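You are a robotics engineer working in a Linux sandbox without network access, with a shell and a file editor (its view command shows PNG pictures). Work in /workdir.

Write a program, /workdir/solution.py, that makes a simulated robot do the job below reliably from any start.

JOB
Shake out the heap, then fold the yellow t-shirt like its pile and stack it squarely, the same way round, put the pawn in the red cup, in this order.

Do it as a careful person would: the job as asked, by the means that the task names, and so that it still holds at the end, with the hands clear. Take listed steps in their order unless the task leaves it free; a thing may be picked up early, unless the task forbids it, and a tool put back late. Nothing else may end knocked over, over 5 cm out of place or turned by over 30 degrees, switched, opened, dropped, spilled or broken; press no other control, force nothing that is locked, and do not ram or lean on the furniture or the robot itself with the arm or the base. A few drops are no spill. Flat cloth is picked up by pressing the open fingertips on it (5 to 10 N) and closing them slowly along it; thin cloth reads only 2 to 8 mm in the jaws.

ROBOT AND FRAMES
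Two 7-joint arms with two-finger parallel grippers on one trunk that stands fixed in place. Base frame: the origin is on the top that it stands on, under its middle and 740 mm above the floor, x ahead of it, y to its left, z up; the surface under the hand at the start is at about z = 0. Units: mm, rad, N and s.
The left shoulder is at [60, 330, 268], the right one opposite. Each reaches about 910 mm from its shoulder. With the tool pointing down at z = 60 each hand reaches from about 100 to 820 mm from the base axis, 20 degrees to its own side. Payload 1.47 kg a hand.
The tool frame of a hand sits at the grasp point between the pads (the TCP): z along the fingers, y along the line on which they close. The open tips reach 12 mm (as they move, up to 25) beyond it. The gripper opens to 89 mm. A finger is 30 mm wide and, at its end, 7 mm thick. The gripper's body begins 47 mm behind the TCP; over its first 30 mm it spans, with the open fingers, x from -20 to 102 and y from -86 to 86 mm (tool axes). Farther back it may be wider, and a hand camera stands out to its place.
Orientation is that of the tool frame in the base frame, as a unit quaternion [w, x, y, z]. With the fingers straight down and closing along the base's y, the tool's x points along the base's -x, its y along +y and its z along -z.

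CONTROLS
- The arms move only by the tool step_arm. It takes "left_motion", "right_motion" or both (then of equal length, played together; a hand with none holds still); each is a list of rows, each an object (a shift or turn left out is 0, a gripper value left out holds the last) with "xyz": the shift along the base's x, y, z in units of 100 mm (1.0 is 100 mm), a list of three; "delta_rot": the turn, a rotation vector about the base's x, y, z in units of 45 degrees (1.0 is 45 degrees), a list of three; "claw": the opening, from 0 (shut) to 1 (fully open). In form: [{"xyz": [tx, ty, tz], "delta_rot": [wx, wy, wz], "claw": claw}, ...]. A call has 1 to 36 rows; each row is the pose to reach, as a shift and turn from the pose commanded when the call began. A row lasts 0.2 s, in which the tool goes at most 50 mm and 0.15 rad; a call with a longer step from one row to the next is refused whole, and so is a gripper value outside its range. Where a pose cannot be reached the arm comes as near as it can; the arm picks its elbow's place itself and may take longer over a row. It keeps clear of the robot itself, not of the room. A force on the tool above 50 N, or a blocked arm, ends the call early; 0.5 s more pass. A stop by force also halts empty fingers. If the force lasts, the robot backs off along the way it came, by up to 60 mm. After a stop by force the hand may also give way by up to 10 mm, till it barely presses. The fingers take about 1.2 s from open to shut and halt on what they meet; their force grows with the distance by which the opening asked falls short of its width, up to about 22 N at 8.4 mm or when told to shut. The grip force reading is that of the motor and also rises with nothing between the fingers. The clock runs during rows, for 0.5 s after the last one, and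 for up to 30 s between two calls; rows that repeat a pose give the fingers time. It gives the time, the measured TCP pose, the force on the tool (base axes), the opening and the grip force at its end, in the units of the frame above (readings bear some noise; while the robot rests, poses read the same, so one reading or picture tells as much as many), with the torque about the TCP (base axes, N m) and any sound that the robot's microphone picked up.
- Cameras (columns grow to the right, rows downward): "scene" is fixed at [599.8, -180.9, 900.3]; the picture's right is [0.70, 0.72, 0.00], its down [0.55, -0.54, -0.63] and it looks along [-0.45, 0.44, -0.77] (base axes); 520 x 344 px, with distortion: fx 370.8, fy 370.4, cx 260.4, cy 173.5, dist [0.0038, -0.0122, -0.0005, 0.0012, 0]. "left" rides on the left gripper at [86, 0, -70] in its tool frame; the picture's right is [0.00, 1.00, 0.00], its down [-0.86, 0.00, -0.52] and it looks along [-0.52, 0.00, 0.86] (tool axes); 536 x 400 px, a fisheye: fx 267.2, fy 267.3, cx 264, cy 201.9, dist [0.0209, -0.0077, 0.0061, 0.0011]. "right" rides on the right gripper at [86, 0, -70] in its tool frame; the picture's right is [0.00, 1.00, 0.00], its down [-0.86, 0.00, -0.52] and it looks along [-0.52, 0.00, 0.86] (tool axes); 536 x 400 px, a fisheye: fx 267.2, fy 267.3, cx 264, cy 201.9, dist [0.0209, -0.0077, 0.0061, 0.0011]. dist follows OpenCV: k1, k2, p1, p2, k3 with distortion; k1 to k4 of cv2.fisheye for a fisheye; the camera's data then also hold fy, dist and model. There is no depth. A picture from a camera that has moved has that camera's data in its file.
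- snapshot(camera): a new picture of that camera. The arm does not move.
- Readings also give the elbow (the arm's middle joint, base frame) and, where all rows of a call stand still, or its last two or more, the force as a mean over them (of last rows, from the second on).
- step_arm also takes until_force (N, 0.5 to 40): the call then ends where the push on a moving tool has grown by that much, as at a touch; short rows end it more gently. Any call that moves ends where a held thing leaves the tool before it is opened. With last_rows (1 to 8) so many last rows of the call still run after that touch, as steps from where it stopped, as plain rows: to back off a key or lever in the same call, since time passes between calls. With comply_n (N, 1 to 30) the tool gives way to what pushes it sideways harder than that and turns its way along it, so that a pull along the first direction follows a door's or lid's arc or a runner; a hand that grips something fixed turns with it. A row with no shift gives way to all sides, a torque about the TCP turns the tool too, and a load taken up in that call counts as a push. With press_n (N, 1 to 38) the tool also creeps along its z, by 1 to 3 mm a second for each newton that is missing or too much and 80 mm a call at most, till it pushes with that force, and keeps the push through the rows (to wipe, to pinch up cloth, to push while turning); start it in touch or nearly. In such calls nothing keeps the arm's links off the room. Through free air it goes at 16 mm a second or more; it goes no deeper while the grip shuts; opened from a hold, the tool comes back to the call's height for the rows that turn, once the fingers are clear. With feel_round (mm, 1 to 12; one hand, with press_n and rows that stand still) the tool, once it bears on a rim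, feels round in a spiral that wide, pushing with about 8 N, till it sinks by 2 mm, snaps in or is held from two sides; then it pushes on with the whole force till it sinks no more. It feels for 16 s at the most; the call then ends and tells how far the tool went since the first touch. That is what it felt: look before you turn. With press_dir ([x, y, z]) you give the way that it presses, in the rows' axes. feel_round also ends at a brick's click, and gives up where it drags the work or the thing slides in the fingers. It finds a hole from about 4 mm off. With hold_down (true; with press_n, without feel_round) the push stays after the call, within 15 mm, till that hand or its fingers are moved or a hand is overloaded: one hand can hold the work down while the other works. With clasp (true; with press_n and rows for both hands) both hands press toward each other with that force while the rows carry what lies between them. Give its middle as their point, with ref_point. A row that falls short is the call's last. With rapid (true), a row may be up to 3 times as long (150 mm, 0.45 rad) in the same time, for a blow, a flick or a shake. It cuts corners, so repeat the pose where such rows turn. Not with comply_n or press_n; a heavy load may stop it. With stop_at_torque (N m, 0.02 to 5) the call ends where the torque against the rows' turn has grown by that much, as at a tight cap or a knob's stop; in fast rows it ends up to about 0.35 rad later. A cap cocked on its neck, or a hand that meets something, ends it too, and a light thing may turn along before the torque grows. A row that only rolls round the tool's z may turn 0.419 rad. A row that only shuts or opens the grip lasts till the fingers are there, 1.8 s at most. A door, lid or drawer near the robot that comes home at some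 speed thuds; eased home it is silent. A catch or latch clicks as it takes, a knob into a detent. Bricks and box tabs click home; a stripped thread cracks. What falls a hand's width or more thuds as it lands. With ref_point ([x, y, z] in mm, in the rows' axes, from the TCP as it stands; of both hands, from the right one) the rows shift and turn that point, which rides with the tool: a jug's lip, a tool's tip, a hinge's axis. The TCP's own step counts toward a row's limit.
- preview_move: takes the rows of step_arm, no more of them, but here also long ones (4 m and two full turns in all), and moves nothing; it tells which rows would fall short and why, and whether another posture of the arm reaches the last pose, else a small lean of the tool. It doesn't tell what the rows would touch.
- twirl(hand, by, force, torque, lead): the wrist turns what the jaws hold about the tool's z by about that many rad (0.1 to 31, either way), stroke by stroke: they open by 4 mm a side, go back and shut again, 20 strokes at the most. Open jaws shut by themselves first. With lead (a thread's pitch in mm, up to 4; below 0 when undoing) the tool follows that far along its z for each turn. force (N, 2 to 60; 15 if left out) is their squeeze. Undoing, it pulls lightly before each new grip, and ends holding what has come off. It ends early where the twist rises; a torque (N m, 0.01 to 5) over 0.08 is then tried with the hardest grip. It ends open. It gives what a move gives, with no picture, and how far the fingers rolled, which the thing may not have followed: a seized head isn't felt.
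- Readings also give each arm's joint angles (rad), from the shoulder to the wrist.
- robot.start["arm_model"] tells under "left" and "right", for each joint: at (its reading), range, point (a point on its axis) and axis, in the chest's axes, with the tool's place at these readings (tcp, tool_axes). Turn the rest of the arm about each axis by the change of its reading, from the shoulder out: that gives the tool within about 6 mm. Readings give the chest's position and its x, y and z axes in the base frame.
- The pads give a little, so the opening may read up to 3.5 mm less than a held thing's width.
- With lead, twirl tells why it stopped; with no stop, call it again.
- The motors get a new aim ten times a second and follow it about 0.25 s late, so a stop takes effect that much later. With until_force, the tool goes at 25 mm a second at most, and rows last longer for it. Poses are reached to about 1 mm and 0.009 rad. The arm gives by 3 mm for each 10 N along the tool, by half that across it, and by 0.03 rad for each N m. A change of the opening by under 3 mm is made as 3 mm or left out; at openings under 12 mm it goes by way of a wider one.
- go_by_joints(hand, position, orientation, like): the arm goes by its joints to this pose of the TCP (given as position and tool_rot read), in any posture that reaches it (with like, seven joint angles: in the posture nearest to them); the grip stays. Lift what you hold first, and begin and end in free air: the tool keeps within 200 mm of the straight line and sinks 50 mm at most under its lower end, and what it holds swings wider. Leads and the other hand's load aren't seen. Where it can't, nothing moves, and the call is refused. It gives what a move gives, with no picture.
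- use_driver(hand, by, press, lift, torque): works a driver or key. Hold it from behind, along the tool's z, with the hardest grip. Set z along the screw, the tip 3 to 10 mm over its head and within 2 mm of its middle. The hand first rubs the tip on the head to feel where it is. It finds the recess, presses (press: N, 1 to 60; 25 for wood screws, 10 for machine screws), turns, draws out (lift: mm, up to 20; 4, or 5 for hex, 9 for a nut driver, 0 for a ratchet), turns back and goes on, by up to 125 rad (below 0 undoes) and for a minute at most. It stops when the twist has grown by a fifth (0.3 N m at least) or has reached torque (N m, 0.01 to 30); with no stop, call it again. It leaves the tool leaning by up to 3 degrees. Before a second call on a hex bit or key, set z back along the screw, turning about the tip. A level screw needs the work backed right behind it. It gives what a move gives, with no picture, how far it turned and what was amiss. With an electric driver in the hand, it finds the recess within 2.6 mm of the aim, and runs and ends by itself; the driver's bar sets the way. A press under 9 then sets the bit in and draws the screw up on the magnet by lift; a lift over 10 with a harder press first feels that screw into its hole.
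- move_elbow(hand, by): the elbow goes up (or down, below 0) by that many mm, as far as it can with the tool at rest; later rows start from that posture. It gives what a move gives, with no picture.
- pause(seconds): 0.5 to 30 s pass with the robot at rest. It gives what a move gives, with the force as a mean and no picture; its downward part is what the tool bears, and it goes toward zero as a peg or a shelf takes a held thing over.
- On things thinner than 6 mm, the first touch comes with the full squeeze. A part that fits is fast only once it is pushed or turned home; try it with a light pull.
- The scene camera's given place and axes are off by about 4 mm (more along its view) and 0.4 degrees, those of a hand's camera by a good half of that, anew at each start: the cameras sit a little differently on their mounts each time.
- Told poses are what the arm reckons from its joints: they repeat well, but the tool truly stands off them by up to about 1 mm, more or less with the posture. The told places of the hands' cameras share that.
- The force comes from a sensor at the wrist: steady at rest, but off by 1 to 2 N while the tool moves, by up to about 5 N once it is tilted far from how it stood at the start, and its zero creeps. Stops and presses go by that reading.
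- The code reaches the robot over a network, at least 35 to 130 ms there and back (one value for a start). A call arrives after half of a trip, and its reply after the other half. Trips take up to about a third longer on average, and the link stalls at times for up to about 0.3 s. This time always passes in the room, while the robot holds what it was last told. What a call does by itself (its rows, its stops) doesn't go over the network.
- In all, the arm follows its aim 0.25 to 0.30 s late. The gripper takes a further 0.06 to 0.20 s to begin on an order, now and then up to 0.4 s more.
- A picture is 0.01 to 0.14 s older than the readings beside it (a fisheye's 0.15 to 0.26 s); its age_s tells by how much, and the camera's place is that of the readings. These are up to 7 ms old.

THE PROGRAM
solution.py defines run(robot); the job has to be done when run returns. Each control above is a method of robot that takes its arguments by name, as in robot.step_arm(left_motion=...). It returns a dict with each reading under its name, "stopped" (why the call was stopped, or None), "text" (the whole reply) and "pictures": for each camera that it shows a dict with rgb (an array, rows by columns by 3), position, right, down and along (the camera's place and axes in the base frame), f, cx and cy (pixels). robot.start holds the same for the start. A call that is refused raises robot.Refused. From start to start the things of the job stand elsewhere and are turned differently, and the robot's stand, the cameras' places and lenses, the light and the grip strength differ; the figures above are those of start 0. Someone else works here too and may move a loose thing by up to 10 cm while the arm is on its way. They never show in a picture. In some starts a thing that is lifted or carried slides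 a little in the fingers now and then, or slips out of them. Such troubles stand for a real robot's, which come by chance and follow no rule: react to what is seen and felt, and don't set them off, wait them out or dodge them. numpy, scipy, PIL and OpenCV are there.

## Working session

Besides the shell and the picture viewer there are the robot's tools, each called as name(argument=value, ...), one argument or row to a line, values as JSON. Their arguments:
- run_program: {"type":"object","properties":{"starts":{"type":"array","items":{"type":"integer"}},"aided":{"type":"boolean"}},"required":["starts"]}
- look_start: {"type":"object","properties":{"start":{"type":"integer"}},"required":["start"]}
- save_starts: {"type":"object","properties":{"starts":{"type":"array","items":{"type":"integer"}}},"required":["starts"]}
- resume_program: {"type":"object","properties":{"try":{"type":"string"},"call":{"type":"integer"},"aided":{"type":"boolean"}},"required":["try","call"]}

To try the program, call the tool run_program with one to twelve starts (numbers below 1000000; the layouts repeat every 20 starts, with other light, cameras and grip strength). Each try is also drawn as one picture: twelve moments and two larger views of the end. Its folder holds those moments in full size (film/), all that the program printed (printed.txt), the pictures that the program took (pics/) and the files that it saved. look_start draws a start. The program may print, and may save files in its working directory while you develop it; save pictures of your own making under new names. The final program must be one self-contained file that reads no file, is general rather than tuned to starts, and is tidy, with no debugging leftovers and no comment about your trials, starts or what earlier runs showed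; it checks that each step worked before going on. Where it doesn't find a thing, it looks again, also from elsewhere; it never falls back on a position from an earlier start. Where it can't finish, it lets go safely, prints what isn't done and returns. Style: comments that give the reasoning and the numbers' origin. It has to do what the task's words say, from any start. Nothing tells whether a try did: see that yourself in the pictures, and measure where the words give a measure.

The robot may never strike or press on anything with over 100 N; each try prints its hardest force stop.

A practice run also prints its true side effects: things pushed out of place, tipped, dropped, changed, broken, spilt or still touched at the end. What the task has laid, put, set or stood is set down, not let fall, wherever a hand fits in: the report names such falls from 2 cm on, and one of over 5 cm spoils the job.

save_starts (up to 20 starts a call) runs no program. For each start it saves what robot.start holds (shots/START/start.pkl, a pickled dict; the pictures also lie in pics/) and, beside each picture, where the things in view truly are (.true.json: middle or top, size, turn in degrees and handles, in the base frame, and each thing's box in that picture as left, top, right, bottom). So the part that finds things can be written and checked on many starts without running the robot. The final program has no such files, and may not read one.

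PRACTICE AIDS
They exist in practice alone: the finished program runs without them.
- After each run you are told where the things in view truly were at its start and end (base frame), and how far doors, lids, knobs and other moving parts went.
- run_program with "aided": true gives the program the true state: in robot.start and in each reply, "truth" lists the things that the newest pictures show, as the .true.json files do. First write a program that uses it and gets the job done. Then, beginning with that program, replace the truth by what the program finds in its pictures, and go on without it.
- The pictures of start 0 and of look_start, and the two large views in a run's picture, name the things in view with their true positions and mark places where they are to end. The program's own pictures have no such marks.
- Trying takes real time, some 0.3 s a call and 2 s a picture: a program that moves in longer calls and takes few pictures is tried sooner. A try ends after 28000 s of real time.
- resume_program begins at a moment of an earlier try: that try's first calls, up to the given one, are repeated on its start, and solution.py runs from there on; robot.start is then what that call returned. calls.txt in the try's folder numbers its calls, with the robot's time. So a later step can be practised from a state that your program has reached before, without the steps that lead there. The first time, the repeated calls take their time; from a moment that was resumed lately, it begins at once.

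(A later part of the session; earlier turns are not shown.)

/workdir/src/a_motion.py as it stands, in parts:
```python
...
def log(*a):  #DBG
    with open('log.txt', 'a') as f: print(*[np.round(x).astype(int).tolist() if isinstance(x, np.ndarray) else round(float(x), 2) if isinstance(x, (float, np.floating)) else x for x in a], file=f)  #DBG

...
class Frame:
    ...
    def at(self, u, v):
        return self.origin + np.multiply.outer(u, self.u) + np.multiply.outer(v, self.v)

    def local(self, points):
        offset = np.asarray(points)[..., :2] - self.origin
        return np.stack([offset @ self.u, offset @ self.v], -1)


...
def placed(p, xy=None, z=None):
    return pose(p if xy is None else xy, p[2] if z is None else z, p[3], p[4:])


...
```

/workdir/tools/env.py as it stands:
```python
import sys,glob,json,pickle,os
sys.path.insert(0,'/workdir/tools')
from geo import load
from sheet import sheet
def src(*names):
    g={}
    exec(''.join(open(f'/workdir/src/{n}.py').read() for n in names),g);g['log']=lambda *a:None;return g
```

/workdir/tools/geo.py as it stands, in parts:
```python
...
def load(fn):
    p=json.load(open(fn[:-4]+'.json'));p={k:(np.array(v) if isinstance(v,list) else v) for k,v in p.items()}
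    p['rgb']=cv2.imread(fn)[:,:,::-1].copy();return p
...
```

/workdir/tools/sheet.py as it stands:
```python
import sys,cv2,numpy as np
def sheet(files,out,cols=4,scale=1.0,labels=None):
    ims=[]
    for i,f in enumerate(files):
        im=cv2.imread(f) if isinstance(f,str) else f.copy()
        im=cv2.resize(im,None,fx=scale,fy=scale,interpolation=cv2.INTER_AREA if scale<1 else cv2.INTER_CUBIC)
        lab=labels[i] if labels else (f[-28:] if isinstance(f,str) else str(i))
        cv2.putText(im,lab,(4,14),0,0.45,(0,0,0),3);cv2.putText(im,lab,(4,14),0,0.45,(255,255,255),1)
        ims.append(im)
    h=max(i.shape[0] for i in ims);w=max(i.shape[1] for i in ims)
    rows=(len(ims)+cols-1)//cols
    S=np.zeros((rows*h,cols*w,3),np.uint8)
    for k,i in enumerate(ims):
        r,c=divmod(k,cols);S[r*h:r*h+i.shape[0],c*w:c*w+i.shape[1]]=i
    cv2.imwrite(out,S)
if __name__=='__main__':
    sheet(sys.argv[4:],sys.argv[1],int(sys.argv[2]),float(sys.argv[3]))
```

```bash
cd /workdir; for d in runs/025_* runs/026_*; do echo $d; grep -E "^(packet|placed|SETBACK|strip )" $d/log.txt | cut -c1-120 | sed 's/^/   /' | grep -v "^   strip"; done
```

```text
runs/025_start20
   packet [593, -53] 2.44 [191, 192] 0.85
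   packet [568, -125] 52.35 [186, 189] 0.85
   placed [-84, -90] [99, 116] [8, 11] 5.31 size [165, 188]
runs/025_start21
   packet [536, -183] -1.17 [200, 195] 0.81
   packet [510, -157] 45.0 [194, 196] 0.82
   placed [-95, -90] [99, 100] [-4, -1] 1.0 size [164, 187]
runs/025_start26
   packet [593, -33] 0.0 [196, 196] 0.83
   packet [567, -115] 60.95 [193, 196] 0.84
   placed [-92, -90] [88, 113] [-4, 19] 4.08 size [166, 188]
runs/025_start27
   packet [544, -192] -1.22 [196, 200] 0.82
   packet [508, -164] 48.47 [193, 200] 0.83
   placed [-89, -97] [100, 91] [-3, -11] -5.26 size [165, 189]
runs/025_start28
   packet [541, -217] 0.0 [196, 196] 0.81
   packet [511, -156] 46.85 [191, 193] 0.83
   placed [-88, -90] [96, 111] [3, 12] 0.63 size [166, 189]
   SETBACK the arms cannot get there
   SETBACK the arms cannot get there
runs/025_start29
   packet [589, -177] 2.49 [204, 197] 0.82
   SETBACK the fold is not neat
   SETBACK stopped in row 2 (left hand): the held thing left the tool; the commanded pose is now the measured one
   packet [595, -185] 0.0 [192, 192] 0.88
   packet [560, -157] 45.0 [187, 190] 0.9
   placed [-90, -89] [90, 103] [9, 4] 2.93 size [164, 187]
   SETBACK test
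runs/025_start30
   packet [549, -264] 2.2 [201, 199] 0.84
   packet [519, -189] 45.0 [197, 200] 0.85
   placed [-94, -93] [100, 102] [9, 2] 11.68 size [166, 189]
   SETBACK the shirt lies askew on the pile
   SETBACK time
runs/025_start31
   packet [539, -244] 1.22 [202, 199] 0.82
   packet [502, -178] 45.94 [195, 196] 0.84
   placed [-101, -98] [95, 92] [-9, 0] -3.32 size [166, 189]
runs/025_start33
   packet [544, -306] 0.0 [194, 194] 0.84
   packet [511, -231] 42.4 [188, 192] 0.86
   placed [-96, -89] [91, 105] [5, 5] 4.4 size [165, 188]
runs/025_start36
   packet [599, -37] 6.12 [199, 209] 0.84
   packet [561, -132] 52.82 [191, 200] 0.89
   placed [-94, -91] [98, 97] [5, 3] 5.22 size [167, 190]
runs/025_start37
   packet [545, -233] 1.25 [196, 199] 0.86
   packet [516, -158] 50.53 [189, 197] 0.87
   placed [-87, -90] [96, 101] [4, 5] 0.1 size [166, 189]
runs/025_start38
   packet [534, -159] -2.54 [200, 207] 0.81
   packet [498, -154] 48.01 [196, 203] 0.85
   placed [-101, -100] [105, 97] [-3, 8] -2.04 size [165, 189]
   SETBACK the shirt sticks out over the pile
   SETBACK stopped (left hand): the arm was blocked (forearm on something outside); the commanded pose is now the measured 
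   SETBACK time
runs/026_start22
   packet [537, -178] 1.33 [194, 199] 0.86
   packet [517, -159] 54.16 [192, 195] 0.87
   placed [-89, -90] [97, 103] [-2, 1] -4.99 size [165, 188]
   SETBACK the pawn is not in the jaws
runs/026_start23
   SETBACK a wall is in the way
   SETBACK a wall is in the way
   SETBACK a wall is in the way
   SETBACK a wall is in the way
   SETBACK a wall is in the way
   SETBACK a wall is in the way
   SETBACK a wall is in the way
   SETBACK a wall is in the way
   SETBACK a wall is in the way
   SETBACK a wall is in the way
runs/026_start24
   packet [581, -184] -1.3 [190, 197] 0.83
   packet [549, -166] 49.69 [185, 194] 0.86
   placed [-84, -93] [97, 88] [-6, 0] -6.53 size [166, 189]
runs/026_start25
   packet [552, -202] -2.39 [196, 191] 0.86
   packet [516, -159] 49.76 [191, 188] 0.87
   placed [-91, -89] [95, 115] [1, 6] 2.59 size [166, 188]
runs/026_start32
   packet [540, -164] 1.25 [194, 189] 0.81
   packet [506, -155] 48.58 [192, 189] 0.81
   placed [-92, -90] [96, 102] [3, 3] -0.96 size [165, 189]
runs/026_start34
   packet [541, -256] 0.0 [198, 196] 0.83
   packet [514, -180] 48.01 [190, 195] 0.85
   placed [-93, -91] [92, 102] [-5, -5] -7.12 size [166, 189]
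runs/026_start35
   packet [546, -151] -0.0 [200, 194] 0.81
   packet [507, -155] 51.77 [194, 191] 0.82
   placed [-90, -90] [97, 111] [5, 3] 1.2 size [164, 187]
runs/026_start39
   packet [542, -291] 3.81 [199, 199] 0.84
   packet [511, -222] 42.8 [196, 196] 0.85
   placed [-82, -90] [120, 101] [0, 2] -10.84 size [167, 189]
   SETBACK the shirt sticks out over the pile
   packet [534, -301] -3.18 [202, 193] 0.81
   packet [511, -219] 41.42 [200, 192] 0.81
   packet [513, -221] 51.91 [203, 186] 0.82
   placed [-82, -89] [96, 117] [-7, -3] -6.01 size [165, 189]
runs/026_start48
   packet [544, -205] 1.3 [196, 196] 0.78
   packet [510, -155] 50.36 [191, 195] 0.8
   placed [-96, -90] [85, 101] [3, 2] 3.15 size [164, 188]
runs/026_start49
   packet [588, -185] 0.0 [200, 190] 0.82
   packet [558, -156] 46.79 [196, 187] 0.83
   packet [561, -164] 53.97 [201, 189] 0.81
   placed [-92, -90] [102, 110] [-2, 9] 1.82 size [166, 189]
runs/026_start50
   packet [540, -264] 0.0 [190, 206] 0.88
   packet [500, -190] 45.0 [183, 207] 0.9
   placed [-91, -97] [94, 94] [1, 3] -1.0 size [164, 188]
runs/026_start58
   packet [555, -166] 0.94 [196, 191] 0.87
   packet [526, -155] 46.85 [192, 191] 0.88
   placed [-92, -90] [98, 110] [-7, -3] 0.49 size [166, 189]
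```

```bash
cd /workdir; cat tools/zoom.py; ls runs/026_start22; python3 -c "
import json,glob
f=sorted(glob.glob('runs/026_start22/v*placed.json'))[-1]
j=json.load(open(f)); print(j['truth']); print([t for t in j['all'] if 'folded' in t['name']])"
```

```text
# zoom.py out cols scale half files... : crops round the picture's yellow middle
import sys,cv2,numpy as np;sys.path.insert(0,'/workdir/tools')
from sheet import sheet
from geo import load
from env import src
g=src('a_motion','b_vision')
ims=[];h=int(sys.argv[4])
for f in sys.argv[5:]:
    p=load(f);t=p.get('truth');c=g['project'](p,t['centre']).astype(int) if t else np.array([268,120])
    im=cv2.copyMakeBorder(cv2.imread(f),h,h,h,h,0);ims.append(im[c[1]:c[1]+2*h,c[0]:c[0]+2*h])
sheet(ims,sys.argv[1],int(sys.argv[2]),float(sys.argv[3]),[f.replace('runs/','')[:-4] for f in sys.argv[5:]])
calls.txt
film
film.png
log.txt
pics
printed.txt
solution.py
v002_survey.json
v002_survey.png
v005_pile.json
v005_pile.png
v007_pile.json
v007_pile.png
v009_find_pile.json
v009_find_pile.png
v011_spread.json
v011_spread.png
v013_spread.json
v013_spread.png
v021_rope.json
v021_rope.png
v039_spread.json
v039_spread.png
v054_spread.json
v054_spread.png
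v067_side.json
v067_side.png
v081_strip.json
v081_strip.png
v092_strip.json
v092_strip.png
v103_packet.json
v103_packet.png
v110_pile.json
v110_pile.png
v112_spun.json
v112_spun.png
v125_lifted.json
v125_lifted.png
v132_placed.json
v132_placed.png
v135_things.json
v135_things.png
v147_things.json
v147_things.png
v156_peer_at_cup.json
v156_peer_at_cup.png
v163_peer_at_cup.json
v163_peer_at_cup.png
{'name': 'yellow t-shirt', 'centre': [233.0, 103.0, 55.0], 'corners': [[346.0, 165.0, 55.0], [176.0, 207.0, 51.0], [141.0, 26.0, 52.0], [314.0, 12.0, 53.0]], 'top_z': 89.0, 'own_corners': [[335.0, 122.0, 57.0], [318.0, 47.0, 55.0], [204.0, 74.0, 46.0], [224.0, 147.0, 50.0]], 'lies_open': 0.28, 'neck': [309.0, 87.0, 69.0]}
[{'name': 'folded yellow t-shirt', 'centre': [230.0, 102.0, 30.0], 'size': [180.0, 199.0, 20.0], 'yaw': -100.0, 'tilt': 0, 'foot_top_z': [20.0, 41.0]}, {'name': 'folded yellow t-shirt', 'centre': [222.0, 96.0, 10.0], 'size': [180.0, 199.0, 20.0], 'yaw': -103.0, 'tilt': 0, 'foot_top_z': [-2.0, 22.0]}]
```

```bash
cd /workdir; python3 tools/zoom.py /tmp/z.png 4 1.8 110 $(for d in runs/026_*; do ls $d/v*placed.png 2>/dev/null | tail -1; done) runs/026_start22/v007_pile.png
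```

```text
(no output)
```

View /tmp/z.png

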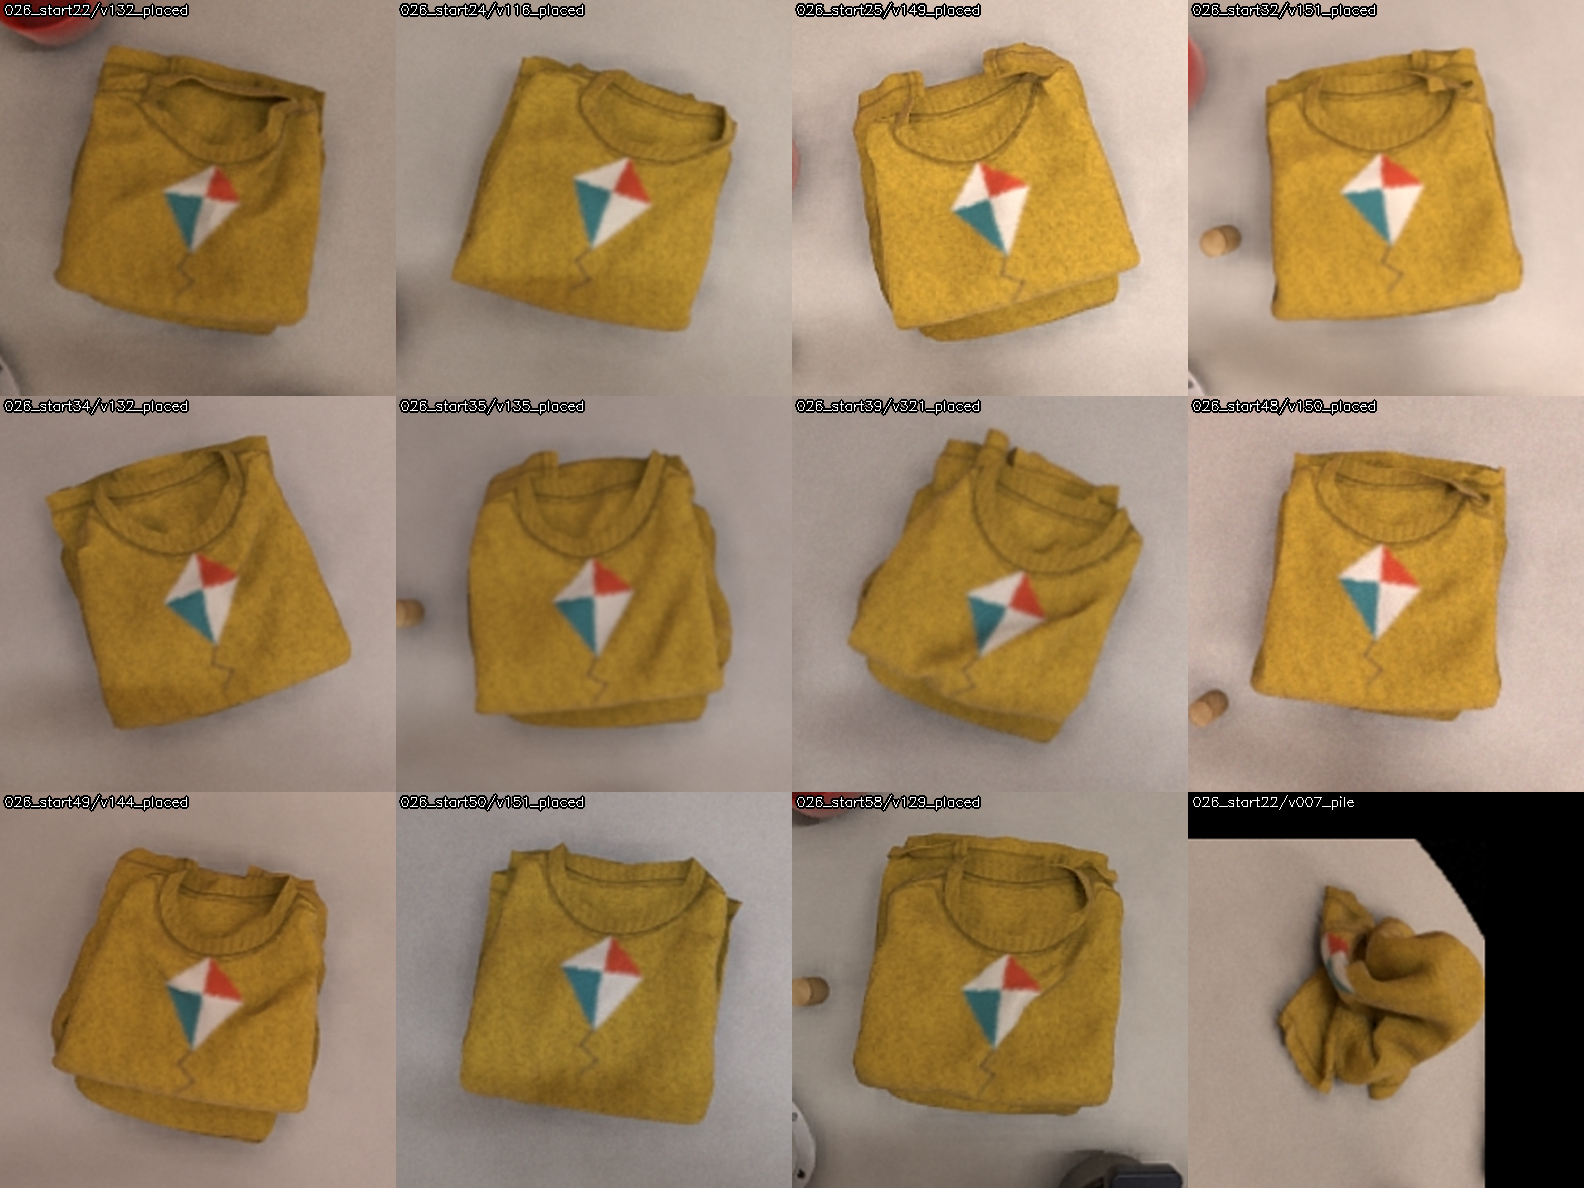

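```bash
cd /workdir; cat > tools/t_placed.py <<'EOF'
import sys,json,glob,numpy as np
rows=[]
for d in sys.argv[1:]:
    for f in sorted(glob.glob(d+'/v*placed.json')):
        j=json.load(open(f)); t=j['truth']
        if not t: continue
        P=[x for x in j['all'] if x['name'].startswith('folded y')]
        p=max(P,key=lambda x:x['centre'][2]); a=np.radians(p['yaw']+90)
        V=np.array([np.cos(a),np.sin(a)]);U=np.array([-V[1],V[0]])
        loc=lambda q:np.array([(np.array(q)[:2]-p['centre'][:2])@U,(np.array(q)[:2]-p['centre'][:2])@V])
        c=np.array([loc(q) for q in t['corners']]); c=c[np.lexsort((c[:,0],c[:,1]>0))]
        print(f[5:].ljust(28),'c',loc(t['centre']).round().astype(int),'z',t['centre'][2],'top',t['top_z'],'near',c[:2].round().astype(int).tolist(),'far',c[2:].round().astype(int).tolist(),'neck',loc(t['neck']).round().astype(int),t['lies_open'])
        rows.append(np.r_[loc(t['centre']),c.ravel(),loc(t['neck'])])
print(np.median(rows,0).round(1)); print(np.std(rows,0).round(1))
EOF
python3 tools/t_placed.py runs/025_* runs/026_*; grep -h "^pile" runs/026_*/log.txt | cut -c1-150 | head -24
```

```text
025_start20/v144_placed.json c [ 3 11] z 54.0 top 87.0 near [[-91, -55], [90, -64]] far [[-67, 117], [89, 110]] neck [ 9 98] 0.28
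025_start21/v140_placed.json c [-4 -2] z 54.0 top 80.0 near [[-94, -81], [97, -66]] far [[-79, 99], [74, 105]] neck [-15  86] 0.28
025_start26/v132_placed.json c [-5  9] z 55.0 top 79.0 near [[-90, -65], [80, -71]] far [[-77, 97], [86, 96]] neck [ -5 100] 0.27
025_start27/v141_placed.json c [ -2 -15] z 55.0 top 85.0 near [[-89, -97], [95, -83]] far [[-78, 89], [67, 73]] neck [-16  78] 0.28
025_start28/v141_placed.json c [ 1 14] z 53.0 top 77.0 near [[-94, -56], [89, -64]] far [[-78, 115], [68, 115]] neck [ 1 96] 0.27
025_start29/v312_placed.json c [-2  0] z 55.0 top 79.0 near [[-94, -73], [75, -77]] far [[-96, 101], [46, 106]] neck [10 90] 0.27
025_start30/v142_placed.json c [ 4 -5] z 54.0 top 80.0 near [[-100, -65], [83, -91]] far [[-97, 76], [88, 87]] neck [24 88] 0.3
025_start31/v121_placed.json c [ -3 -13] z 55.0 top 84.0 near [[-99, -85], [92, -87]] far [[-81, 85], [85, 77]] neck [-9 87] 0.27
025_start33/v143_placed.json c [-8  3] z 54.0 top 77.0 near [[-97, -70], [82, -79]] far [[-80, 112], [69, 104]] neck [11 89] 0.28
025_start36/v132_placed.json c [-4 -1] z 55.0 top 78.0 near [[-97, -81], [92, -70]] far [[-95, 87], [65, 95]] neck [12 88] 0.28
025_start37/v140_placed.json c [-4  0] z 54.0 top 76.0 near [[-93, -78], [87, -72]] far [[-90, 104], [71, 99]] neck [ 2 92] 0.28
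025_start38/v128_placed.json c [ -5 -14] z 55.0 top 77.0 near [[-98, -95], [103, -80]] far [[-84, 81], [61, 84]] neck [-11  91] 0.29
026_start22/v132_placed.json c [2 3] z 55.0 top 89.0 near [[-90, -74], [94, -71]] far [[-74, 98], [82, 103]] neck [-1 80] 0.28
026_start24/v116_placed.json c [ 0 -9] z 55.0 top 75.0 near [[-91, -81], [92, -88]] far [[-82, 77], [80, 85]] neck [-26  81] 0.27
026_start25/v149_placed.json c [-2 10] z 52.0 top 77.0 near [[-94, -63], [88, -65]] far [[-72, 117], [76, 115]] neck [-2 90] 0.29
026_start32/v151_placed.json c [ 2 -4] z 53.0 top 77.0 near [[-89, -79], [93, -78]] far [[-78, 104], [75, 95]] neck [-6 90] 0.28
026_start34/v132_placed.json c [-5 -4] z 55.0 top 79.0 near [[-94, -84], [88, -75]] far [[-89, 91], [74, 105]] neck [-14  89] 0.28
026_start35/v135_placed.json c [5 7] z 54.0 top 81.0 near [[-87, -61], [94, -72]] far [[-65, 100], [78, 111]] neck [ 1 95] 0.28
026_start39/v143_placed.json c [ 8 -2] z 56.0 top 80.0 near [[-80, -82], [110, -62]] far [[-83, 73], [81, 103]] neck [-24  82] 0.28
026_start39/v321_placed.json c [4 4] z 59.0 top 87.0 near [[-73, -65], [91, -63]] far [[-83, 79], [73, 107]] neck [-18  87] 0.25
026_start48/v150_placed.json c [-4 -3] z 54.0 top 83.0 near [[-99, -68], [79, -85]] far [[-76, 105], [75, 91]] neck [ 4 87] 0.27
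026_start49/v144_placed.json c [ 0 13] z 54.0 top 80.0 near [[-96, -55], [98, -62]] far [[-65, 122], [77, 112]] neck [-5 99] 0.28
026_start50/v151_placed.json c [  3 -14] z 55.0 top 80.0 near [[-89, -90], [89, -89]] far [[-92, 72], [74, 84]] neck [-6 85] 0.28
026_start58/v129_placed.json c [-1  4] z 55.0 top 81.0 near [[-90, -74], [94, -68]] far [[-80, 109], [68, 115]] neck [-14  92] 0.29
[ -1.2  -0.5 -93.3 -74.2  91.6 -72.2 -79.9  98.5  74.8 103.3  -5.   89.2]
[ 3.8  8.4  6.  11.8  7.5  9.2  8.8 14.7  9.3 12.  11.8  5.6]
pile [232, 102] -9.0 [165, 188] 38.17 kite [233, 101] -8.08 ([230, 102, 30], -10.0)
pile [231, 102] -9.27 [165, 188] 38.17 kite [232, 101] -9.51 ([230, 102, 30], -10.0)
pile [424, 136] -13.59 [166, 189] 34.76 kite [425, 136] -13.26 ([428, 140, 30], -15.0)
pile [424, 136] -13.73 [166, 189] 34.76 kite [425, 136] -13.15 ([428, 140, 30], -15.0)
pile [278, 67] 15.91 [164, 188] 39.53 kite [278, 67] 16.8 ([274, 69, 30], 15.0)
pile [278, 67] 16.09 [166, 188] 39.53 kite [279, 67] 16.2 ([274, 69, 30], 15.0)
pile [255, 98] 6.76 [164, 188] 33.54 kite [256, 97] 8.63 ([254, 98, 30], 8.0)
pile [254, 98] 6.67 [165, 189] 33.54 kite [255, 97] 8.47 ([254, 98, 30], 8.0)
pile [324, 33] 20.13 [166, 188] 37.57 kite [324, 33] 21.05 ([321, 35, 30], 20.0)
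pile [325, 33] 20.41 [166, 189] 37.57 kite [326, 33] 20.99 ([321, 35, 30], 20.0)
pile [298, 103] 3.46 [164, 187] 40.7 kite [298, 102] 3.29 ([296, 102, 30], 3.0)
pile [297, 103] 3.08 [164, 187] 40.7 kite [298, 102] 4.76 ([296, 102, 30], 3.0)
pile [330, -6] -18.12 [166, 189] 38.45 kite [331, -6] -18.36 ([330, -2, 30], -19.0)
pile [330, -6] -18.15 [167, 189] 38.45 kite [330, -6] -19.07 ([330, -2, 30], -19.0)
pile [330, -5] -18.98 [165, 189] 38.45 kite [330, -6] -17.84 ([329, -2, 30], -19.0)
pile [330, -5] -18.81 [165, 189] 38.45 kite [330, -6] -17.91 ([329, -2, 30], -19.0)
pile [259, 69] -9.51 [164, 189] 36.82 kite [259, 69] -8.87 ([257, 69, 30], -9.0)
pile [259, 69] -9.24 [164, 188] 36.82 kite [260, 68] -8.4 ([257, 69, 30], -9.0)
pile [310, 103] -12.49 [165, 189] 33.67 kite [310, 101] -12.89 ([308, 105, 30], -13.0)
pile [309, 103] -11.97 [166, 189] 33.67 kite [310, 101] -11.26 ([308, 105, 30], -13.0)
pile [347, 9] -8.72 [164, 188] 41.3 kite [347, 8] -7.59 ([350, 10, 30], -9.0)
pile [347, 9] -8.94 [164, 188] 41.3 kite [348, 8] -6.88 ([350, 10, 30], -9.0)
pile [199, 106] -2.6 [166, 190] 38.16 kite [199, 106] -2.23 ([192, 108, 30], -4.0)
pile [198, 106] -4.22 [166, 189] 38.16 kite [199, 106] -3.26 ([192, 108, 30], -4.0)
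```

```bash
cd /workdir; cat tools/geo.py tools/sheet.py tools/env.py | head -60; cat > tools/onpile.py <<'EOF'
# onpile.py out cols z files... : orthographic view in the true pile frame with its true box
import sys,cv2,numpy as np;sys.path.insert(0,'/workdir/tools')
from sheet import sheet
from geo import load
from env import src
g=src('a_motion','b_vision')
ims=[];S=1.4;H=140
for f in sys.argv[4:]:
    p=load(f);t=p.get('truth')
    P=max([x for x in p['all'] if x['name'].startswith('folded y')],key=lambda x:x['centre'][2])
    F=g['Frame'](P['centre'],P['yaw']+90)
    k=np.arange(-H,H,1/S);u,v=np.meshgrid(-k,-k)
    pts=np.dstack([F.at(u,v),np.full(u.shape,float(sys.argv[3]))])
    im=cv2.remap(cv2.imread(f),g['project'](p,pts).astype(np.float32),None,cv2.INTER_CUBIC)
    px=lambda q:tuple(((H-np.array(q))*S).astype(int).tolist())
    cv2.rectangle(im,px((90,99.5)),px((-90,-99.5)),(255,0,0),1)
    if t and abs(F.local(np.array(t['centre']))).max()<60:
        for q in t['corners']: cv2.circle(im,px(F.local(np.array(q))),3,(0,0,255),-1)
        for q in t['own_corners']: cv2.circle(im,px(F.local(np.array(q))),3,(0,160,0),-1)
        cv2.circle(im,px(F.local(np.array(t['neck']))),3,(255,255,0),-1)
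    ims.append(im)
sheet(ims,sys.argv[1],int(sys.argv[2]),1,[f.replace('runs/','')[:-4] for f in sys.argv[4:]])
EOF
python3 tools/onpile.py /tmp/z.png 4 62 $(for d in runs/026_*; do ls $d/v*placed.png 2>/dev/null | tail -1; done); python3 tools/onpile.py /tmp/z2.png 4 38 runs/026_start{22,24,25,32}/v007_pile.png
```

```text
import json,cv2,numpy as np
def load(fn):
    p=json.load(open(fn[:-4]+'.json'));p={k:(np.array(v) if isinstance(v,list) else v) for k,v in p.items()}
    p['rgb']=cv2.imread(fn)[:,:,::-1].copy();return p
def project(p,X):
    X=np.asarray(X,float);d=X-p['position']
    x,y,z=d@p['right'],d@p['down'],d@p['along']
    k=p['dist']
    if p['model']=='fisheye':
        r=np.hypot(x,y)+1e-9;t=np.arctan2(r,z);t2=t*t
        s=t*(1+t2*(k[0]+t2*(k[1]+t2*(k[2]+t2*k[3]))))/r
        u,v=x*s,y*s;ok=t<1.25
    else:
        zz=np.maximum(z,1e-3);a,b=x/zz,y/zz;r2=a*a+b*b;g=1+r2*(k[0]+r2*(k[1]+r2*k[4]))
        u=a*g+2*k[2]*a*b+k[3]*(r2+2*a*a);v=b*g+k[2]*(r2+2*b*b)+2*k[3]*a*b;ok=(z>0)&(r2<2)
    return np.stack([np.where(ok,p['f']*u+p['cx'],-1e3),np.where(ok,p['fy']*v+p['cy'],-1e3)],-1)
def ortho(p,x0=-100,x1=900,y0=-800,y1=800,res=2,z=0):
    # up = +x, left = +y
    xs=np.arange(x1,x0,-res);ys=np.arange(y1,y0,-res)
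    X,Y=np.meshgrid(xs,ys,indexing='ij')
    uv=project(p,np.stack([X,Y,np.full(X.shape,z)],-1)).astype(np.float32)
    return cv2.remap(p['rgb'],uv[...,0],uv[...,1],cv2.INTER_CUBIC)
def grid(im,x0=-100,x1=900,y0=-800,y1=800,res=2,step=100):
    im=im.copy()
    for x in range(int(np.ceil(x0/step)*step),x1+1,step):
        for y in range(int(np.ceil(y0/step)*step),y1+1,step):
            c=(int((y1-y)/res),int((x1-x)/res));cv2.drawMarker(im,c,(0,0,255),cv2.MARKER_CROSS,5)
        cv2.putText(im,str(x),(0,int((x1-x)/res)+4),0,0.35,(0,0,255))
    for y in range(int(np.ceil(y0/step)*step),y1+1,step): cv2.putText(im,str(y),(int((y1-y)/res)-10,10),0,0.35,(0,0,255))
    return im
import sys,cv2,numpy as np
def sheet(files,out,cols=4,scale=1.0,labels=None):
    ims=[]
    for i,f in enumerate(files):
        im=cv2.imread(f) if isinstance(f,str) else f.copy()
        im=cv2.resize(im,None,fx=scale,fy=scale,interpolation=cv2.INTER_AREA if scale<1 else cv2.INTER_CUBIC)
        lab=labels[i] if labels else (f[-28:] if isinstance(f,str) else str(i))
        cv2.putText(im,lab,(4,14),0,0.45,(0,0,0),3);cv2.putText(im,lab,(4,14),0,0.45,(255,255,255),1)
        ims.append(im)
    h=max(i.shape[0] for i in ims);w=max(i.shape[1] for i in ims)
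    rows=(len(ims)+cols-1)//cols
    S=np.zeros((rows*h,cols*w,3),np.uint8)
    for k,i in enumerate(ims):
        r,c=divmod(k,cols);S[r*h:r*h+i.shape[0],c*w:c*w+i.shape[1]]=i
    cv2.imwrite(out,S)
if __name__=='__main__':
    sheet(sys.argv[4:],sys.argv[1],int(sys.argv[2]),float(sys.argv[3]))
import sys,glob,json,pickle,os
sys.path.insert(0,'/workdir/tools')
from geo import load
from sheet import sheet
def src(*names):
    g={}
    exec(''.join(open(f'/workdir/src/{n}.py').read() for n in names),g);g['log']=lambda *a:None;return gTraceback (most recent call last):
  File "/workdir/tools/onpile.py", line 9, in <module>
    p=load(f);t=p.get('truth')
  File "/workdir/tools/geo.py", line 3, in load
    p=json.load(open(fn[:-4]+'.json'));p={k:(np.array(v) if isinstance(v,list) else v) for k,v in p.items()}
                ~~~~^^^^^^^^^^^^^^^^^
FileNotFoundError: [Errno 2] No such file or directory: 'runs/026_start24/v007_pile.json'
```

View /tmp/z.png

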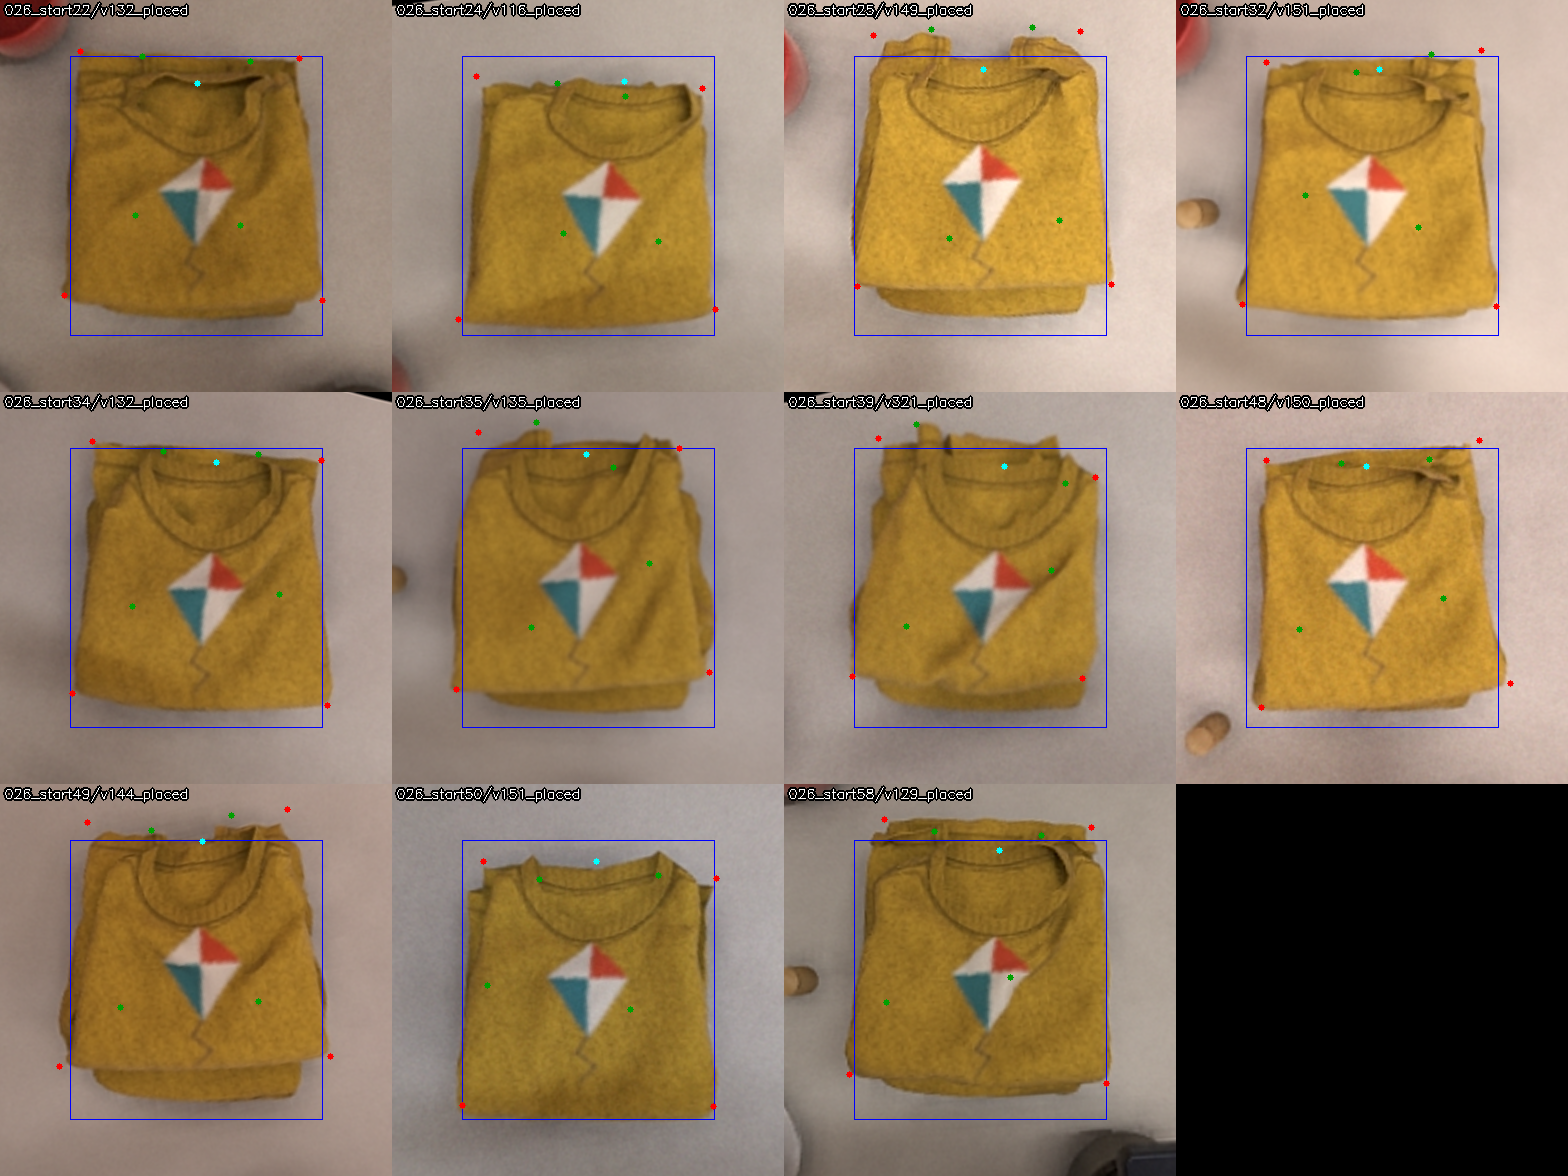

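View /tmp/z2.png

```text
The path /tmp/z2.png does not exist. Please provide a valid path.
```

```bash
cd /workdir; cat > tools/t_held.py <<'EOF'
import sys,json,glob,re,numpy as np
rows=[]
for d in sys.argv[1:]:
    L=open(d+'/log.txt').read().split('\n')
    pk=held=None
    for i,l in enumerate(L):
        if l.startswith('packet'): pk=[float(x) for x in re.findall(r'-?[\d.]+',l)]
        if l.startswith('left behind'): lb=float(l.split()[-1])
        if l.startswith('held'):
            held=[float(x) for x in l.split()[1:]]; hi=i
        m=re.match(r'\[(\d+)\] snap \w+ placed',l)
        if m:
            j=json.load(open(f'{d}/v{int(m[1]):03d}_placed.json')); t=j['truth']
            P=[x for x in j['all'] if x['name'].startswith('folded y')]
            p=max(P,key=lambda x:x['centre'][2]); a=np.radians(p['yaw']+90)
            V=np.array([np.cos(a),np.sin(a)]);U=np.array([-V[1],V[0]])
            loc=lambda q:np.array([(np.array(q)[:2]-p['centre'][:2])@U,(np.array(q)[:2]-p['centre'][:2])@V])
            c=np.array([loc(q) for q in t['corners']]); c=c[np.lexsort((c[:,0],c[:,1]>0))]
            lay=[x for x in L[hi:i] if ' lay_on_pile ' in x][-1]
            H=[eval(x) for x in re.findall(r'[LR](\[[^\]]*\])',lay)]; o=re.findall(r'o=([\d.]+)',lay)
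            hv=np.mean([loc(h)[1] for h in H]); tilt=np.mean([np.array(h[4:])@V for h in H])
            hang=pk[4]/2-held[0]
            print(d[5:].ljust(12),'len',pk[4],'held',held,'hang %.0f'%hang,'lb %.0f'%lb,'handv %.0f tilt %.0f'%(hv,tilt),o,'near %.0f far %.0f c %.0f neck %.0f'%(c[:2,1].mean(),c[2:,1].mean(),loc(t['centre'])[1],loc(t['neck'])[1]),'| hand-near %.0f'%(hv-c[:2,1].mean()),'dv %.0f'%(c[1,1]-c[0,1]),'pile',p['centre'][:2],p['yaw']+90)
            rows.append([hang,lb,hv,tilt,c[:2,1].mean(),loc(t['centre'])[1],np.mean([float(x) for x in o])])
R=np.array(rows);np.set_printoptions(precision=2,suppress=True);print(np.corrcoef(R.T)[4]);print(R.mean(0),R.std(0))
for cols in ([0],[0,2],[0,3],[0,2,3],[0,1,2,3,6]):
    A=np.c_[R[:,cols]-R[:,cols].mean(0),np.ones(len(R))];w=np.linalg.lstsq(A,R[:,4],rcond=None)[0];print(cols,w,(A@w-R[:,4]).std())
EOF
python3 tools/t_held.py runs/025_* runs/026_*
```

```text
025_start20  len 189.0 held [-49.59, 63.73] hang 144 lb -0 handv 71 tilt 8 ['6.8', '5.1'] near -59 far 113 c 11 neck 98 | hand-near 130 dv -9 pile [399.0, 292.0] 24.0
025_start21  len 196.0 held [-52.4, 63.55] hang 150 lb 21 handv 69 tilt -40 ['6.0', '6.8'] near -73 far 102 c -2 neck 86 | hand-near 143 dv 16 pile [211.0, 98.0] -12.0
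025_start26  len 196.0 held [-51.29, 63.2] hang 149 lb -0 handv 69 tilt 4 ['6.3', '4.8'] near -68 far 97 c 9 neck 100 | hand-near 138 dv -6 pile [391.0, 278.0] 22.0
025_start27  len 200.0 held [-54.59, 63.65] hang 155 lb 5 handv 65 tilt -36 ['3.9', '3.3'] near -90 far 81 c -15 neck 78 | hand-near 155 dv 14 pile [345.0, 107.0] 12.0
025_start28  len 193.0 held [-50.98, 63.42] hang 147 lb 2 handv 70 tilt -40 ['6.4', '7.3'] near -60 far 115 c 14 neck 96 | hand-near 130 dv -8 pile [257.0, 69.0] -9.0
025_start29  len 190.0 held [-50.05, 63.39] hang 145 lb 2 handv 67 tilt -40 ['3.6', '6.5'] near -75 far 104 c 0 neck 90 | hand-near 142 dv -4 pile [308.0, 105.0] -13.0
025_start30  len 200.0 held [-52.24, 63.37] hang 152 lb 11 handv 69 tilt -36 ['4.9', '4.6'] near -78 far 82 c -5 neck 88 | hand-near 147 dv -26 pile [350.0, 10.0] -9.0
025_start31  len 196.0 held [-53.41, 64.08] hang 151 lb 0 handv 65 tilt -40 ['5.9', '4.3'] near -86 far 81 c -13 neck 87 | hand-near 151 dv -3 pile [316.0, 35.0] 14.0
025_start33  len 192.0 held [-50.4, 64.11] hang 146 lb 2 handv 69 tilt -40 ['5.6', '6.8'] near -74 far 108 c 3 neck 89 | hand-near 143 dv -9 pile [319.0, -10.0] 26.0
025_start36  len 200.0 held [-48.95, 63.56] hang 149 lb 12 handv 66 tilt -28 ['4.8', '7.5'] near -75 far 91 c -1 neck 88 | hand-near 141 dv 11 pile [397.0, 312.0] -7.0
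025_start37  len 197.0 held [-51.93, 63.44] hang 150 lb 7 handv 68 tilt -24 ['4.8', '6.8'] near -75 far 101 c 0 neck 92 | hand-near 143 dv 5 pile [376.0, 67.0] 27.0
025_start38  len 203.0 held [-56.22, 63.74] hang 158 lb -0 handv 64 tilt -40 ['3.9', '4.4'] near -88 far 82 c -14 neck 91 | hand-near 151 dv 15 pile [192.0, 108.0] -4.0
026_start22  len 195.0 held [-47.01, 63.16] hang 145 lb 10 handv 68 tilt -41 ['6.5', '7.2'] near -73 far 101 c 3 neck 80 | hand-near 141 dv 3 pile [230.0, 102.0] -10.0
026_start24  len 194.0 held [-53.59, 63.41] hang 151 lb 14 handv 63 tilt -28 ['7.1', '4.3'] near -85 far 81 c -9 neck 81 | hand-near 148 dv -7 pile [428.0, 140.0] -15.0
026_start25  len 188.0 held [-53.42, 64.03] hang 147 lb 6 handv 69 tilt -40 ['6.8', '6.8'] near -64 far 116 c 10 neck 90 | hand-near 133 dv -1 pile [274.0, 69.0] 15.0
026_start32  len 189.0 held [-51.23, 63.32] hang 146 lb 3 handv 66 tilt -40 ['6.5', '6.8'] near -78 far 100 c -4 neck 90 | hand-near 145 dv 1 pile [254.0, 98.0] 8.0
026_start34  len 195.0 held [-55.8, 62.95] hang 153 lb 8 handv 69 tilt -40 ['4.3', '6.5'] near -80 far 98 c -4 neck 89 | hand-near 148 dv 9 pile [321.0, 35.0] 20.0
026_start35  len 191.0 held [-52.21, 63.88] hang 148 lb -0 handv 68 tilt -41 ['4.8', '6.9'] near -66 far 105 c 7 neck 95 | hand-near 135 dv -12 pile [296.0, 102.0] 3.0
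026_start39  len 196.0 held [-49.02, 63.63] hang 147 lb 11 handv 67 tilt -40 ['6.2', '3.5'] near -72 far 88 c -2 neck 82 | hand-near 139 dv 20 pile [330.0, -2.0] -19.0
026_start39  len 186.0 held [-39.16, 63.79] hang 132 lb 16 handv 67 tilt -40 ['4.7', '5.9'] near -64 far 93 c 4 neck 87 | hand-near 131 dv 2 pile [329.0, -2.0] -19.0
026_start48  len 195.0 held [-54.38, 63.61] hang 152 lb -0 handv 67 tilt -40 ['5.6', '7.3'] near -77 far 98 c -3 neck 87 | hand-near 144 dv -17 pile [257.0, 69.0] -9.0
026_start49  len 189.0 held [-39.84, 63.57] hang 134 lb 9 handv 68 tilt -40 ['6.0', '7.2'] near -58 far 117 c 13 neck 99 | hand-near 126 dv -7 pile [308.0, 105.0] -13.0
026_start50  len 207.0 held [-61.88, 62.49] hang 165 lb 2 handv 63 tilt -36 ['4.4', '6.5'] near -90 far 78 c -14 neck 85 | hand-near 153 dv 1 pile [350.0, 10.0] -8.0
026_start58  len 191.0 held [-55.06, 63.44] hang 151 lb 7 handv 72 tilt -40 ['6.1', '6.1'] near -71 far 112 c 4 neck 92 | hand-near 143 dv 6 pile [192.0, 108.0] -4.0
[-0.75  0.07  0.74  0.24  1.    0.97  0.59]
[148.69   6.26  67.46 -34.24 -74.18  -0.29   5.73] [ 6.49  5.73  2.22 12.86  9.13  8.39  0.84]
[0] [ -1.05 -74.18] 6.04474522783734
[0, 2] [ -0.77   2.19 -74.18] 4.027177941994582
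[0, 3] [ -1.05   0.16 -74.18] 5.6804786557653495
[0, 2, 3] [ -0.78   2.07   0.07 -74.18] 3.9240648384451218
[0, 1, 2, 3, 6] [ -0.75  -0.12   1.7    0.08   2.28 -74.18] 3.508182471526602
```

```bash
cd /workdir; cat > tools/onpk.py <<'EOF'
# onpk.py out cols z files... : orthographic view of the packet, collar up
import sys,cv2,numpy as np;sys.path.insert(0,'/workdir/tools')
from sheet import sheet
from geo import load
from env import src
g=src('a_motion','b_vision')
ims=[];S=1.4;H=125
for f in sys.argv[4:]:
    p=load(f);t=p.get('truth')
    c=np.array(t['corners'])[:,:2];m=c.mean(0);d=np.array(t['neck'][:2])-m
    k=np.argsort(-(c-m)@d);F=g['Frame'](m,g['heading'](c[k[:2]].mean(0)-c[k[2:]].mean(0)))
    k=np.arange(-H,H,1/S);u,v=np.meshgrid(-k,-k)
    pts=np.dstack([F.at(u,v),np.full(u.shape,float(sys.argv[3]))])
    im=cv2.remap(cv2.imread(f),g['project'](p,pts).astype(np.float32),None,cv2.INTER_CUBIC)
    px=lambda q:tuple(((H-np.array(q))*S).astype(int).tolist())
    cv2.rectangle(im,px((90,99.5)),px((-90,-99.5)),(255,0,0),1)
    for q in t['corners']: cv2.circle(im,px(F.local(np.array(q))),3,(0,0,255),-1)
    for q in t['own_corners']: cv2.circle(im,px(F.local(np.array(q))),3,(0,160,0),-1)
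    cv2.circle(im,px(F.local(np.array(t['neck']))),3,(255,255,0),-1)
    ims.append(im)
    o=F.local(np.array(t['own_corners']));n=F.local(np.array(t['neck']));cc=F.local(c)
    print(f[5:],'hem-neck',(np.sort(o[:,1])[2:]-n[1]).round(),'neck-fold',(n[1]-np.sort(cc[:,1])[:2].mean()).round())
sheet(ims,sys.argv[1],int(sys.argv[2]),1,[f.replace('runs/','')[:-4] for f in sys.argv[4:]])
EOF
python3 tools/onpk.py /tmp/z.png 4 12 $(for d in runs/026_*; do ls $d/v*packet.png 2>/dev/null | tail -1; done); echo; python3 tools/onpk.py /tmp/z2.png 4 12 $(for d in runs/026_*; do ls $d/v*spun.png 2>/dev/null | tail -1; done); echo;  python3 tools/onpk.py /tmp/z2.png 4 12 $(for d in runs/026_*; do ls $d/v*placed.png 2>/dev/null | tail -1; done)
```

```text
026_start22/v103_packet.png hem-neck [-26. -11.] neck-fold 183.0
026_start24/v088_packet.png hem-neck [-28. -20.] neck-fold 177.0
026_start25/v119_packet.png hem-neck [ 9. 10.] neck-fold 167.0
026_start32/v122_packet.png hem-neck [-18. -11.] neck-fold 177.0
026_start34/v103_packet.png hem-neck [-14.  -4.] neck-fold 178.0
026_start35/v106_packet.png hem-neck [-28.   4.] neck-fold 174.0
026_start39/v272_packet.png hem-neck [-22.  -0.] neck-fold 174.0
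026_start48/v121_packet.png hem-neck [-19. -16.] neck-fold 174.0
026_start49/v098_packet.png hem-neck [-10.  -7.] neck-fold 174.0
026_start50/v122_packet.png hem-neck [-26. -24.] neck-fold 187.0
026_start58/v100_packet.png hem-neck [-6.  2.] neck-fold 177.0

026_start22/v112_spun.png hem-neck [-25. -12.] neck-fold 185.0
026_start24/v097_spun.png hem-neck [-27. -17.] neck-fold 177.0
026_start25/v129_spun.png hem-neck [ 9. 10.] neck-fold 166.0
026_start32/v131_spun.png hem-neck [-16. -11.] neck-fold 176.0
026_start34/v112_spun.png hem-neck [-13.  -5.] neck-fold 179.0
026_start35/v115_spun.png hem-neck [-28.   8.] neck-fold 168.0
026_start39/v301_spun.png hem-neck [-21.  11.] neck-fold 168.0
026_start48/v130_spun.png hem-neck [-18. -15.] neck-fold 176.0
026_start49/v125_spun.png hem-neck [-8. -4.] neck-fold 168.0
026_start50/v131_spun.png hem-neck [-26. -23.] neck-fold 186.0
026_start58/v109_spun.png hem-neck [-5.  1.] neck-fold 176.0

026_start22/v132_placed.png hem-neck [15. 20.] neck-fold 153.0
026_start24/v116_placed.png hem-neck [-10.  -2.] neck-fold 166.0
026_start25/v149_placed.png hem-neck [29. 30.] neck-fold 154.0
026_start32/v151_placed.png hem-neck [-2. 12.] neck-fold 169.0
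026_start34/v132_placed.png hem-neck [7. 7.] neck-fold 170.0
026_start35/v135_placed.png hem-neck [-9. 24.] neck-fold 162.0
026_start39/v321_placed.png hem-neck [-8. 24.] neck-fold 152.0
026_start48/v150_placed.png hem-neck [3. 3.] neck-fold 164.0
026_start49/v144_placed.png hem-neck [ 9. 18.] neck-fold 157.0
026_start50/v151_placed.png hem-neck [-15.  -8.] neck-fold 175.0
026_start58/v129_placed.png hem-neck [12. 12.] neck-fold 163.0
```

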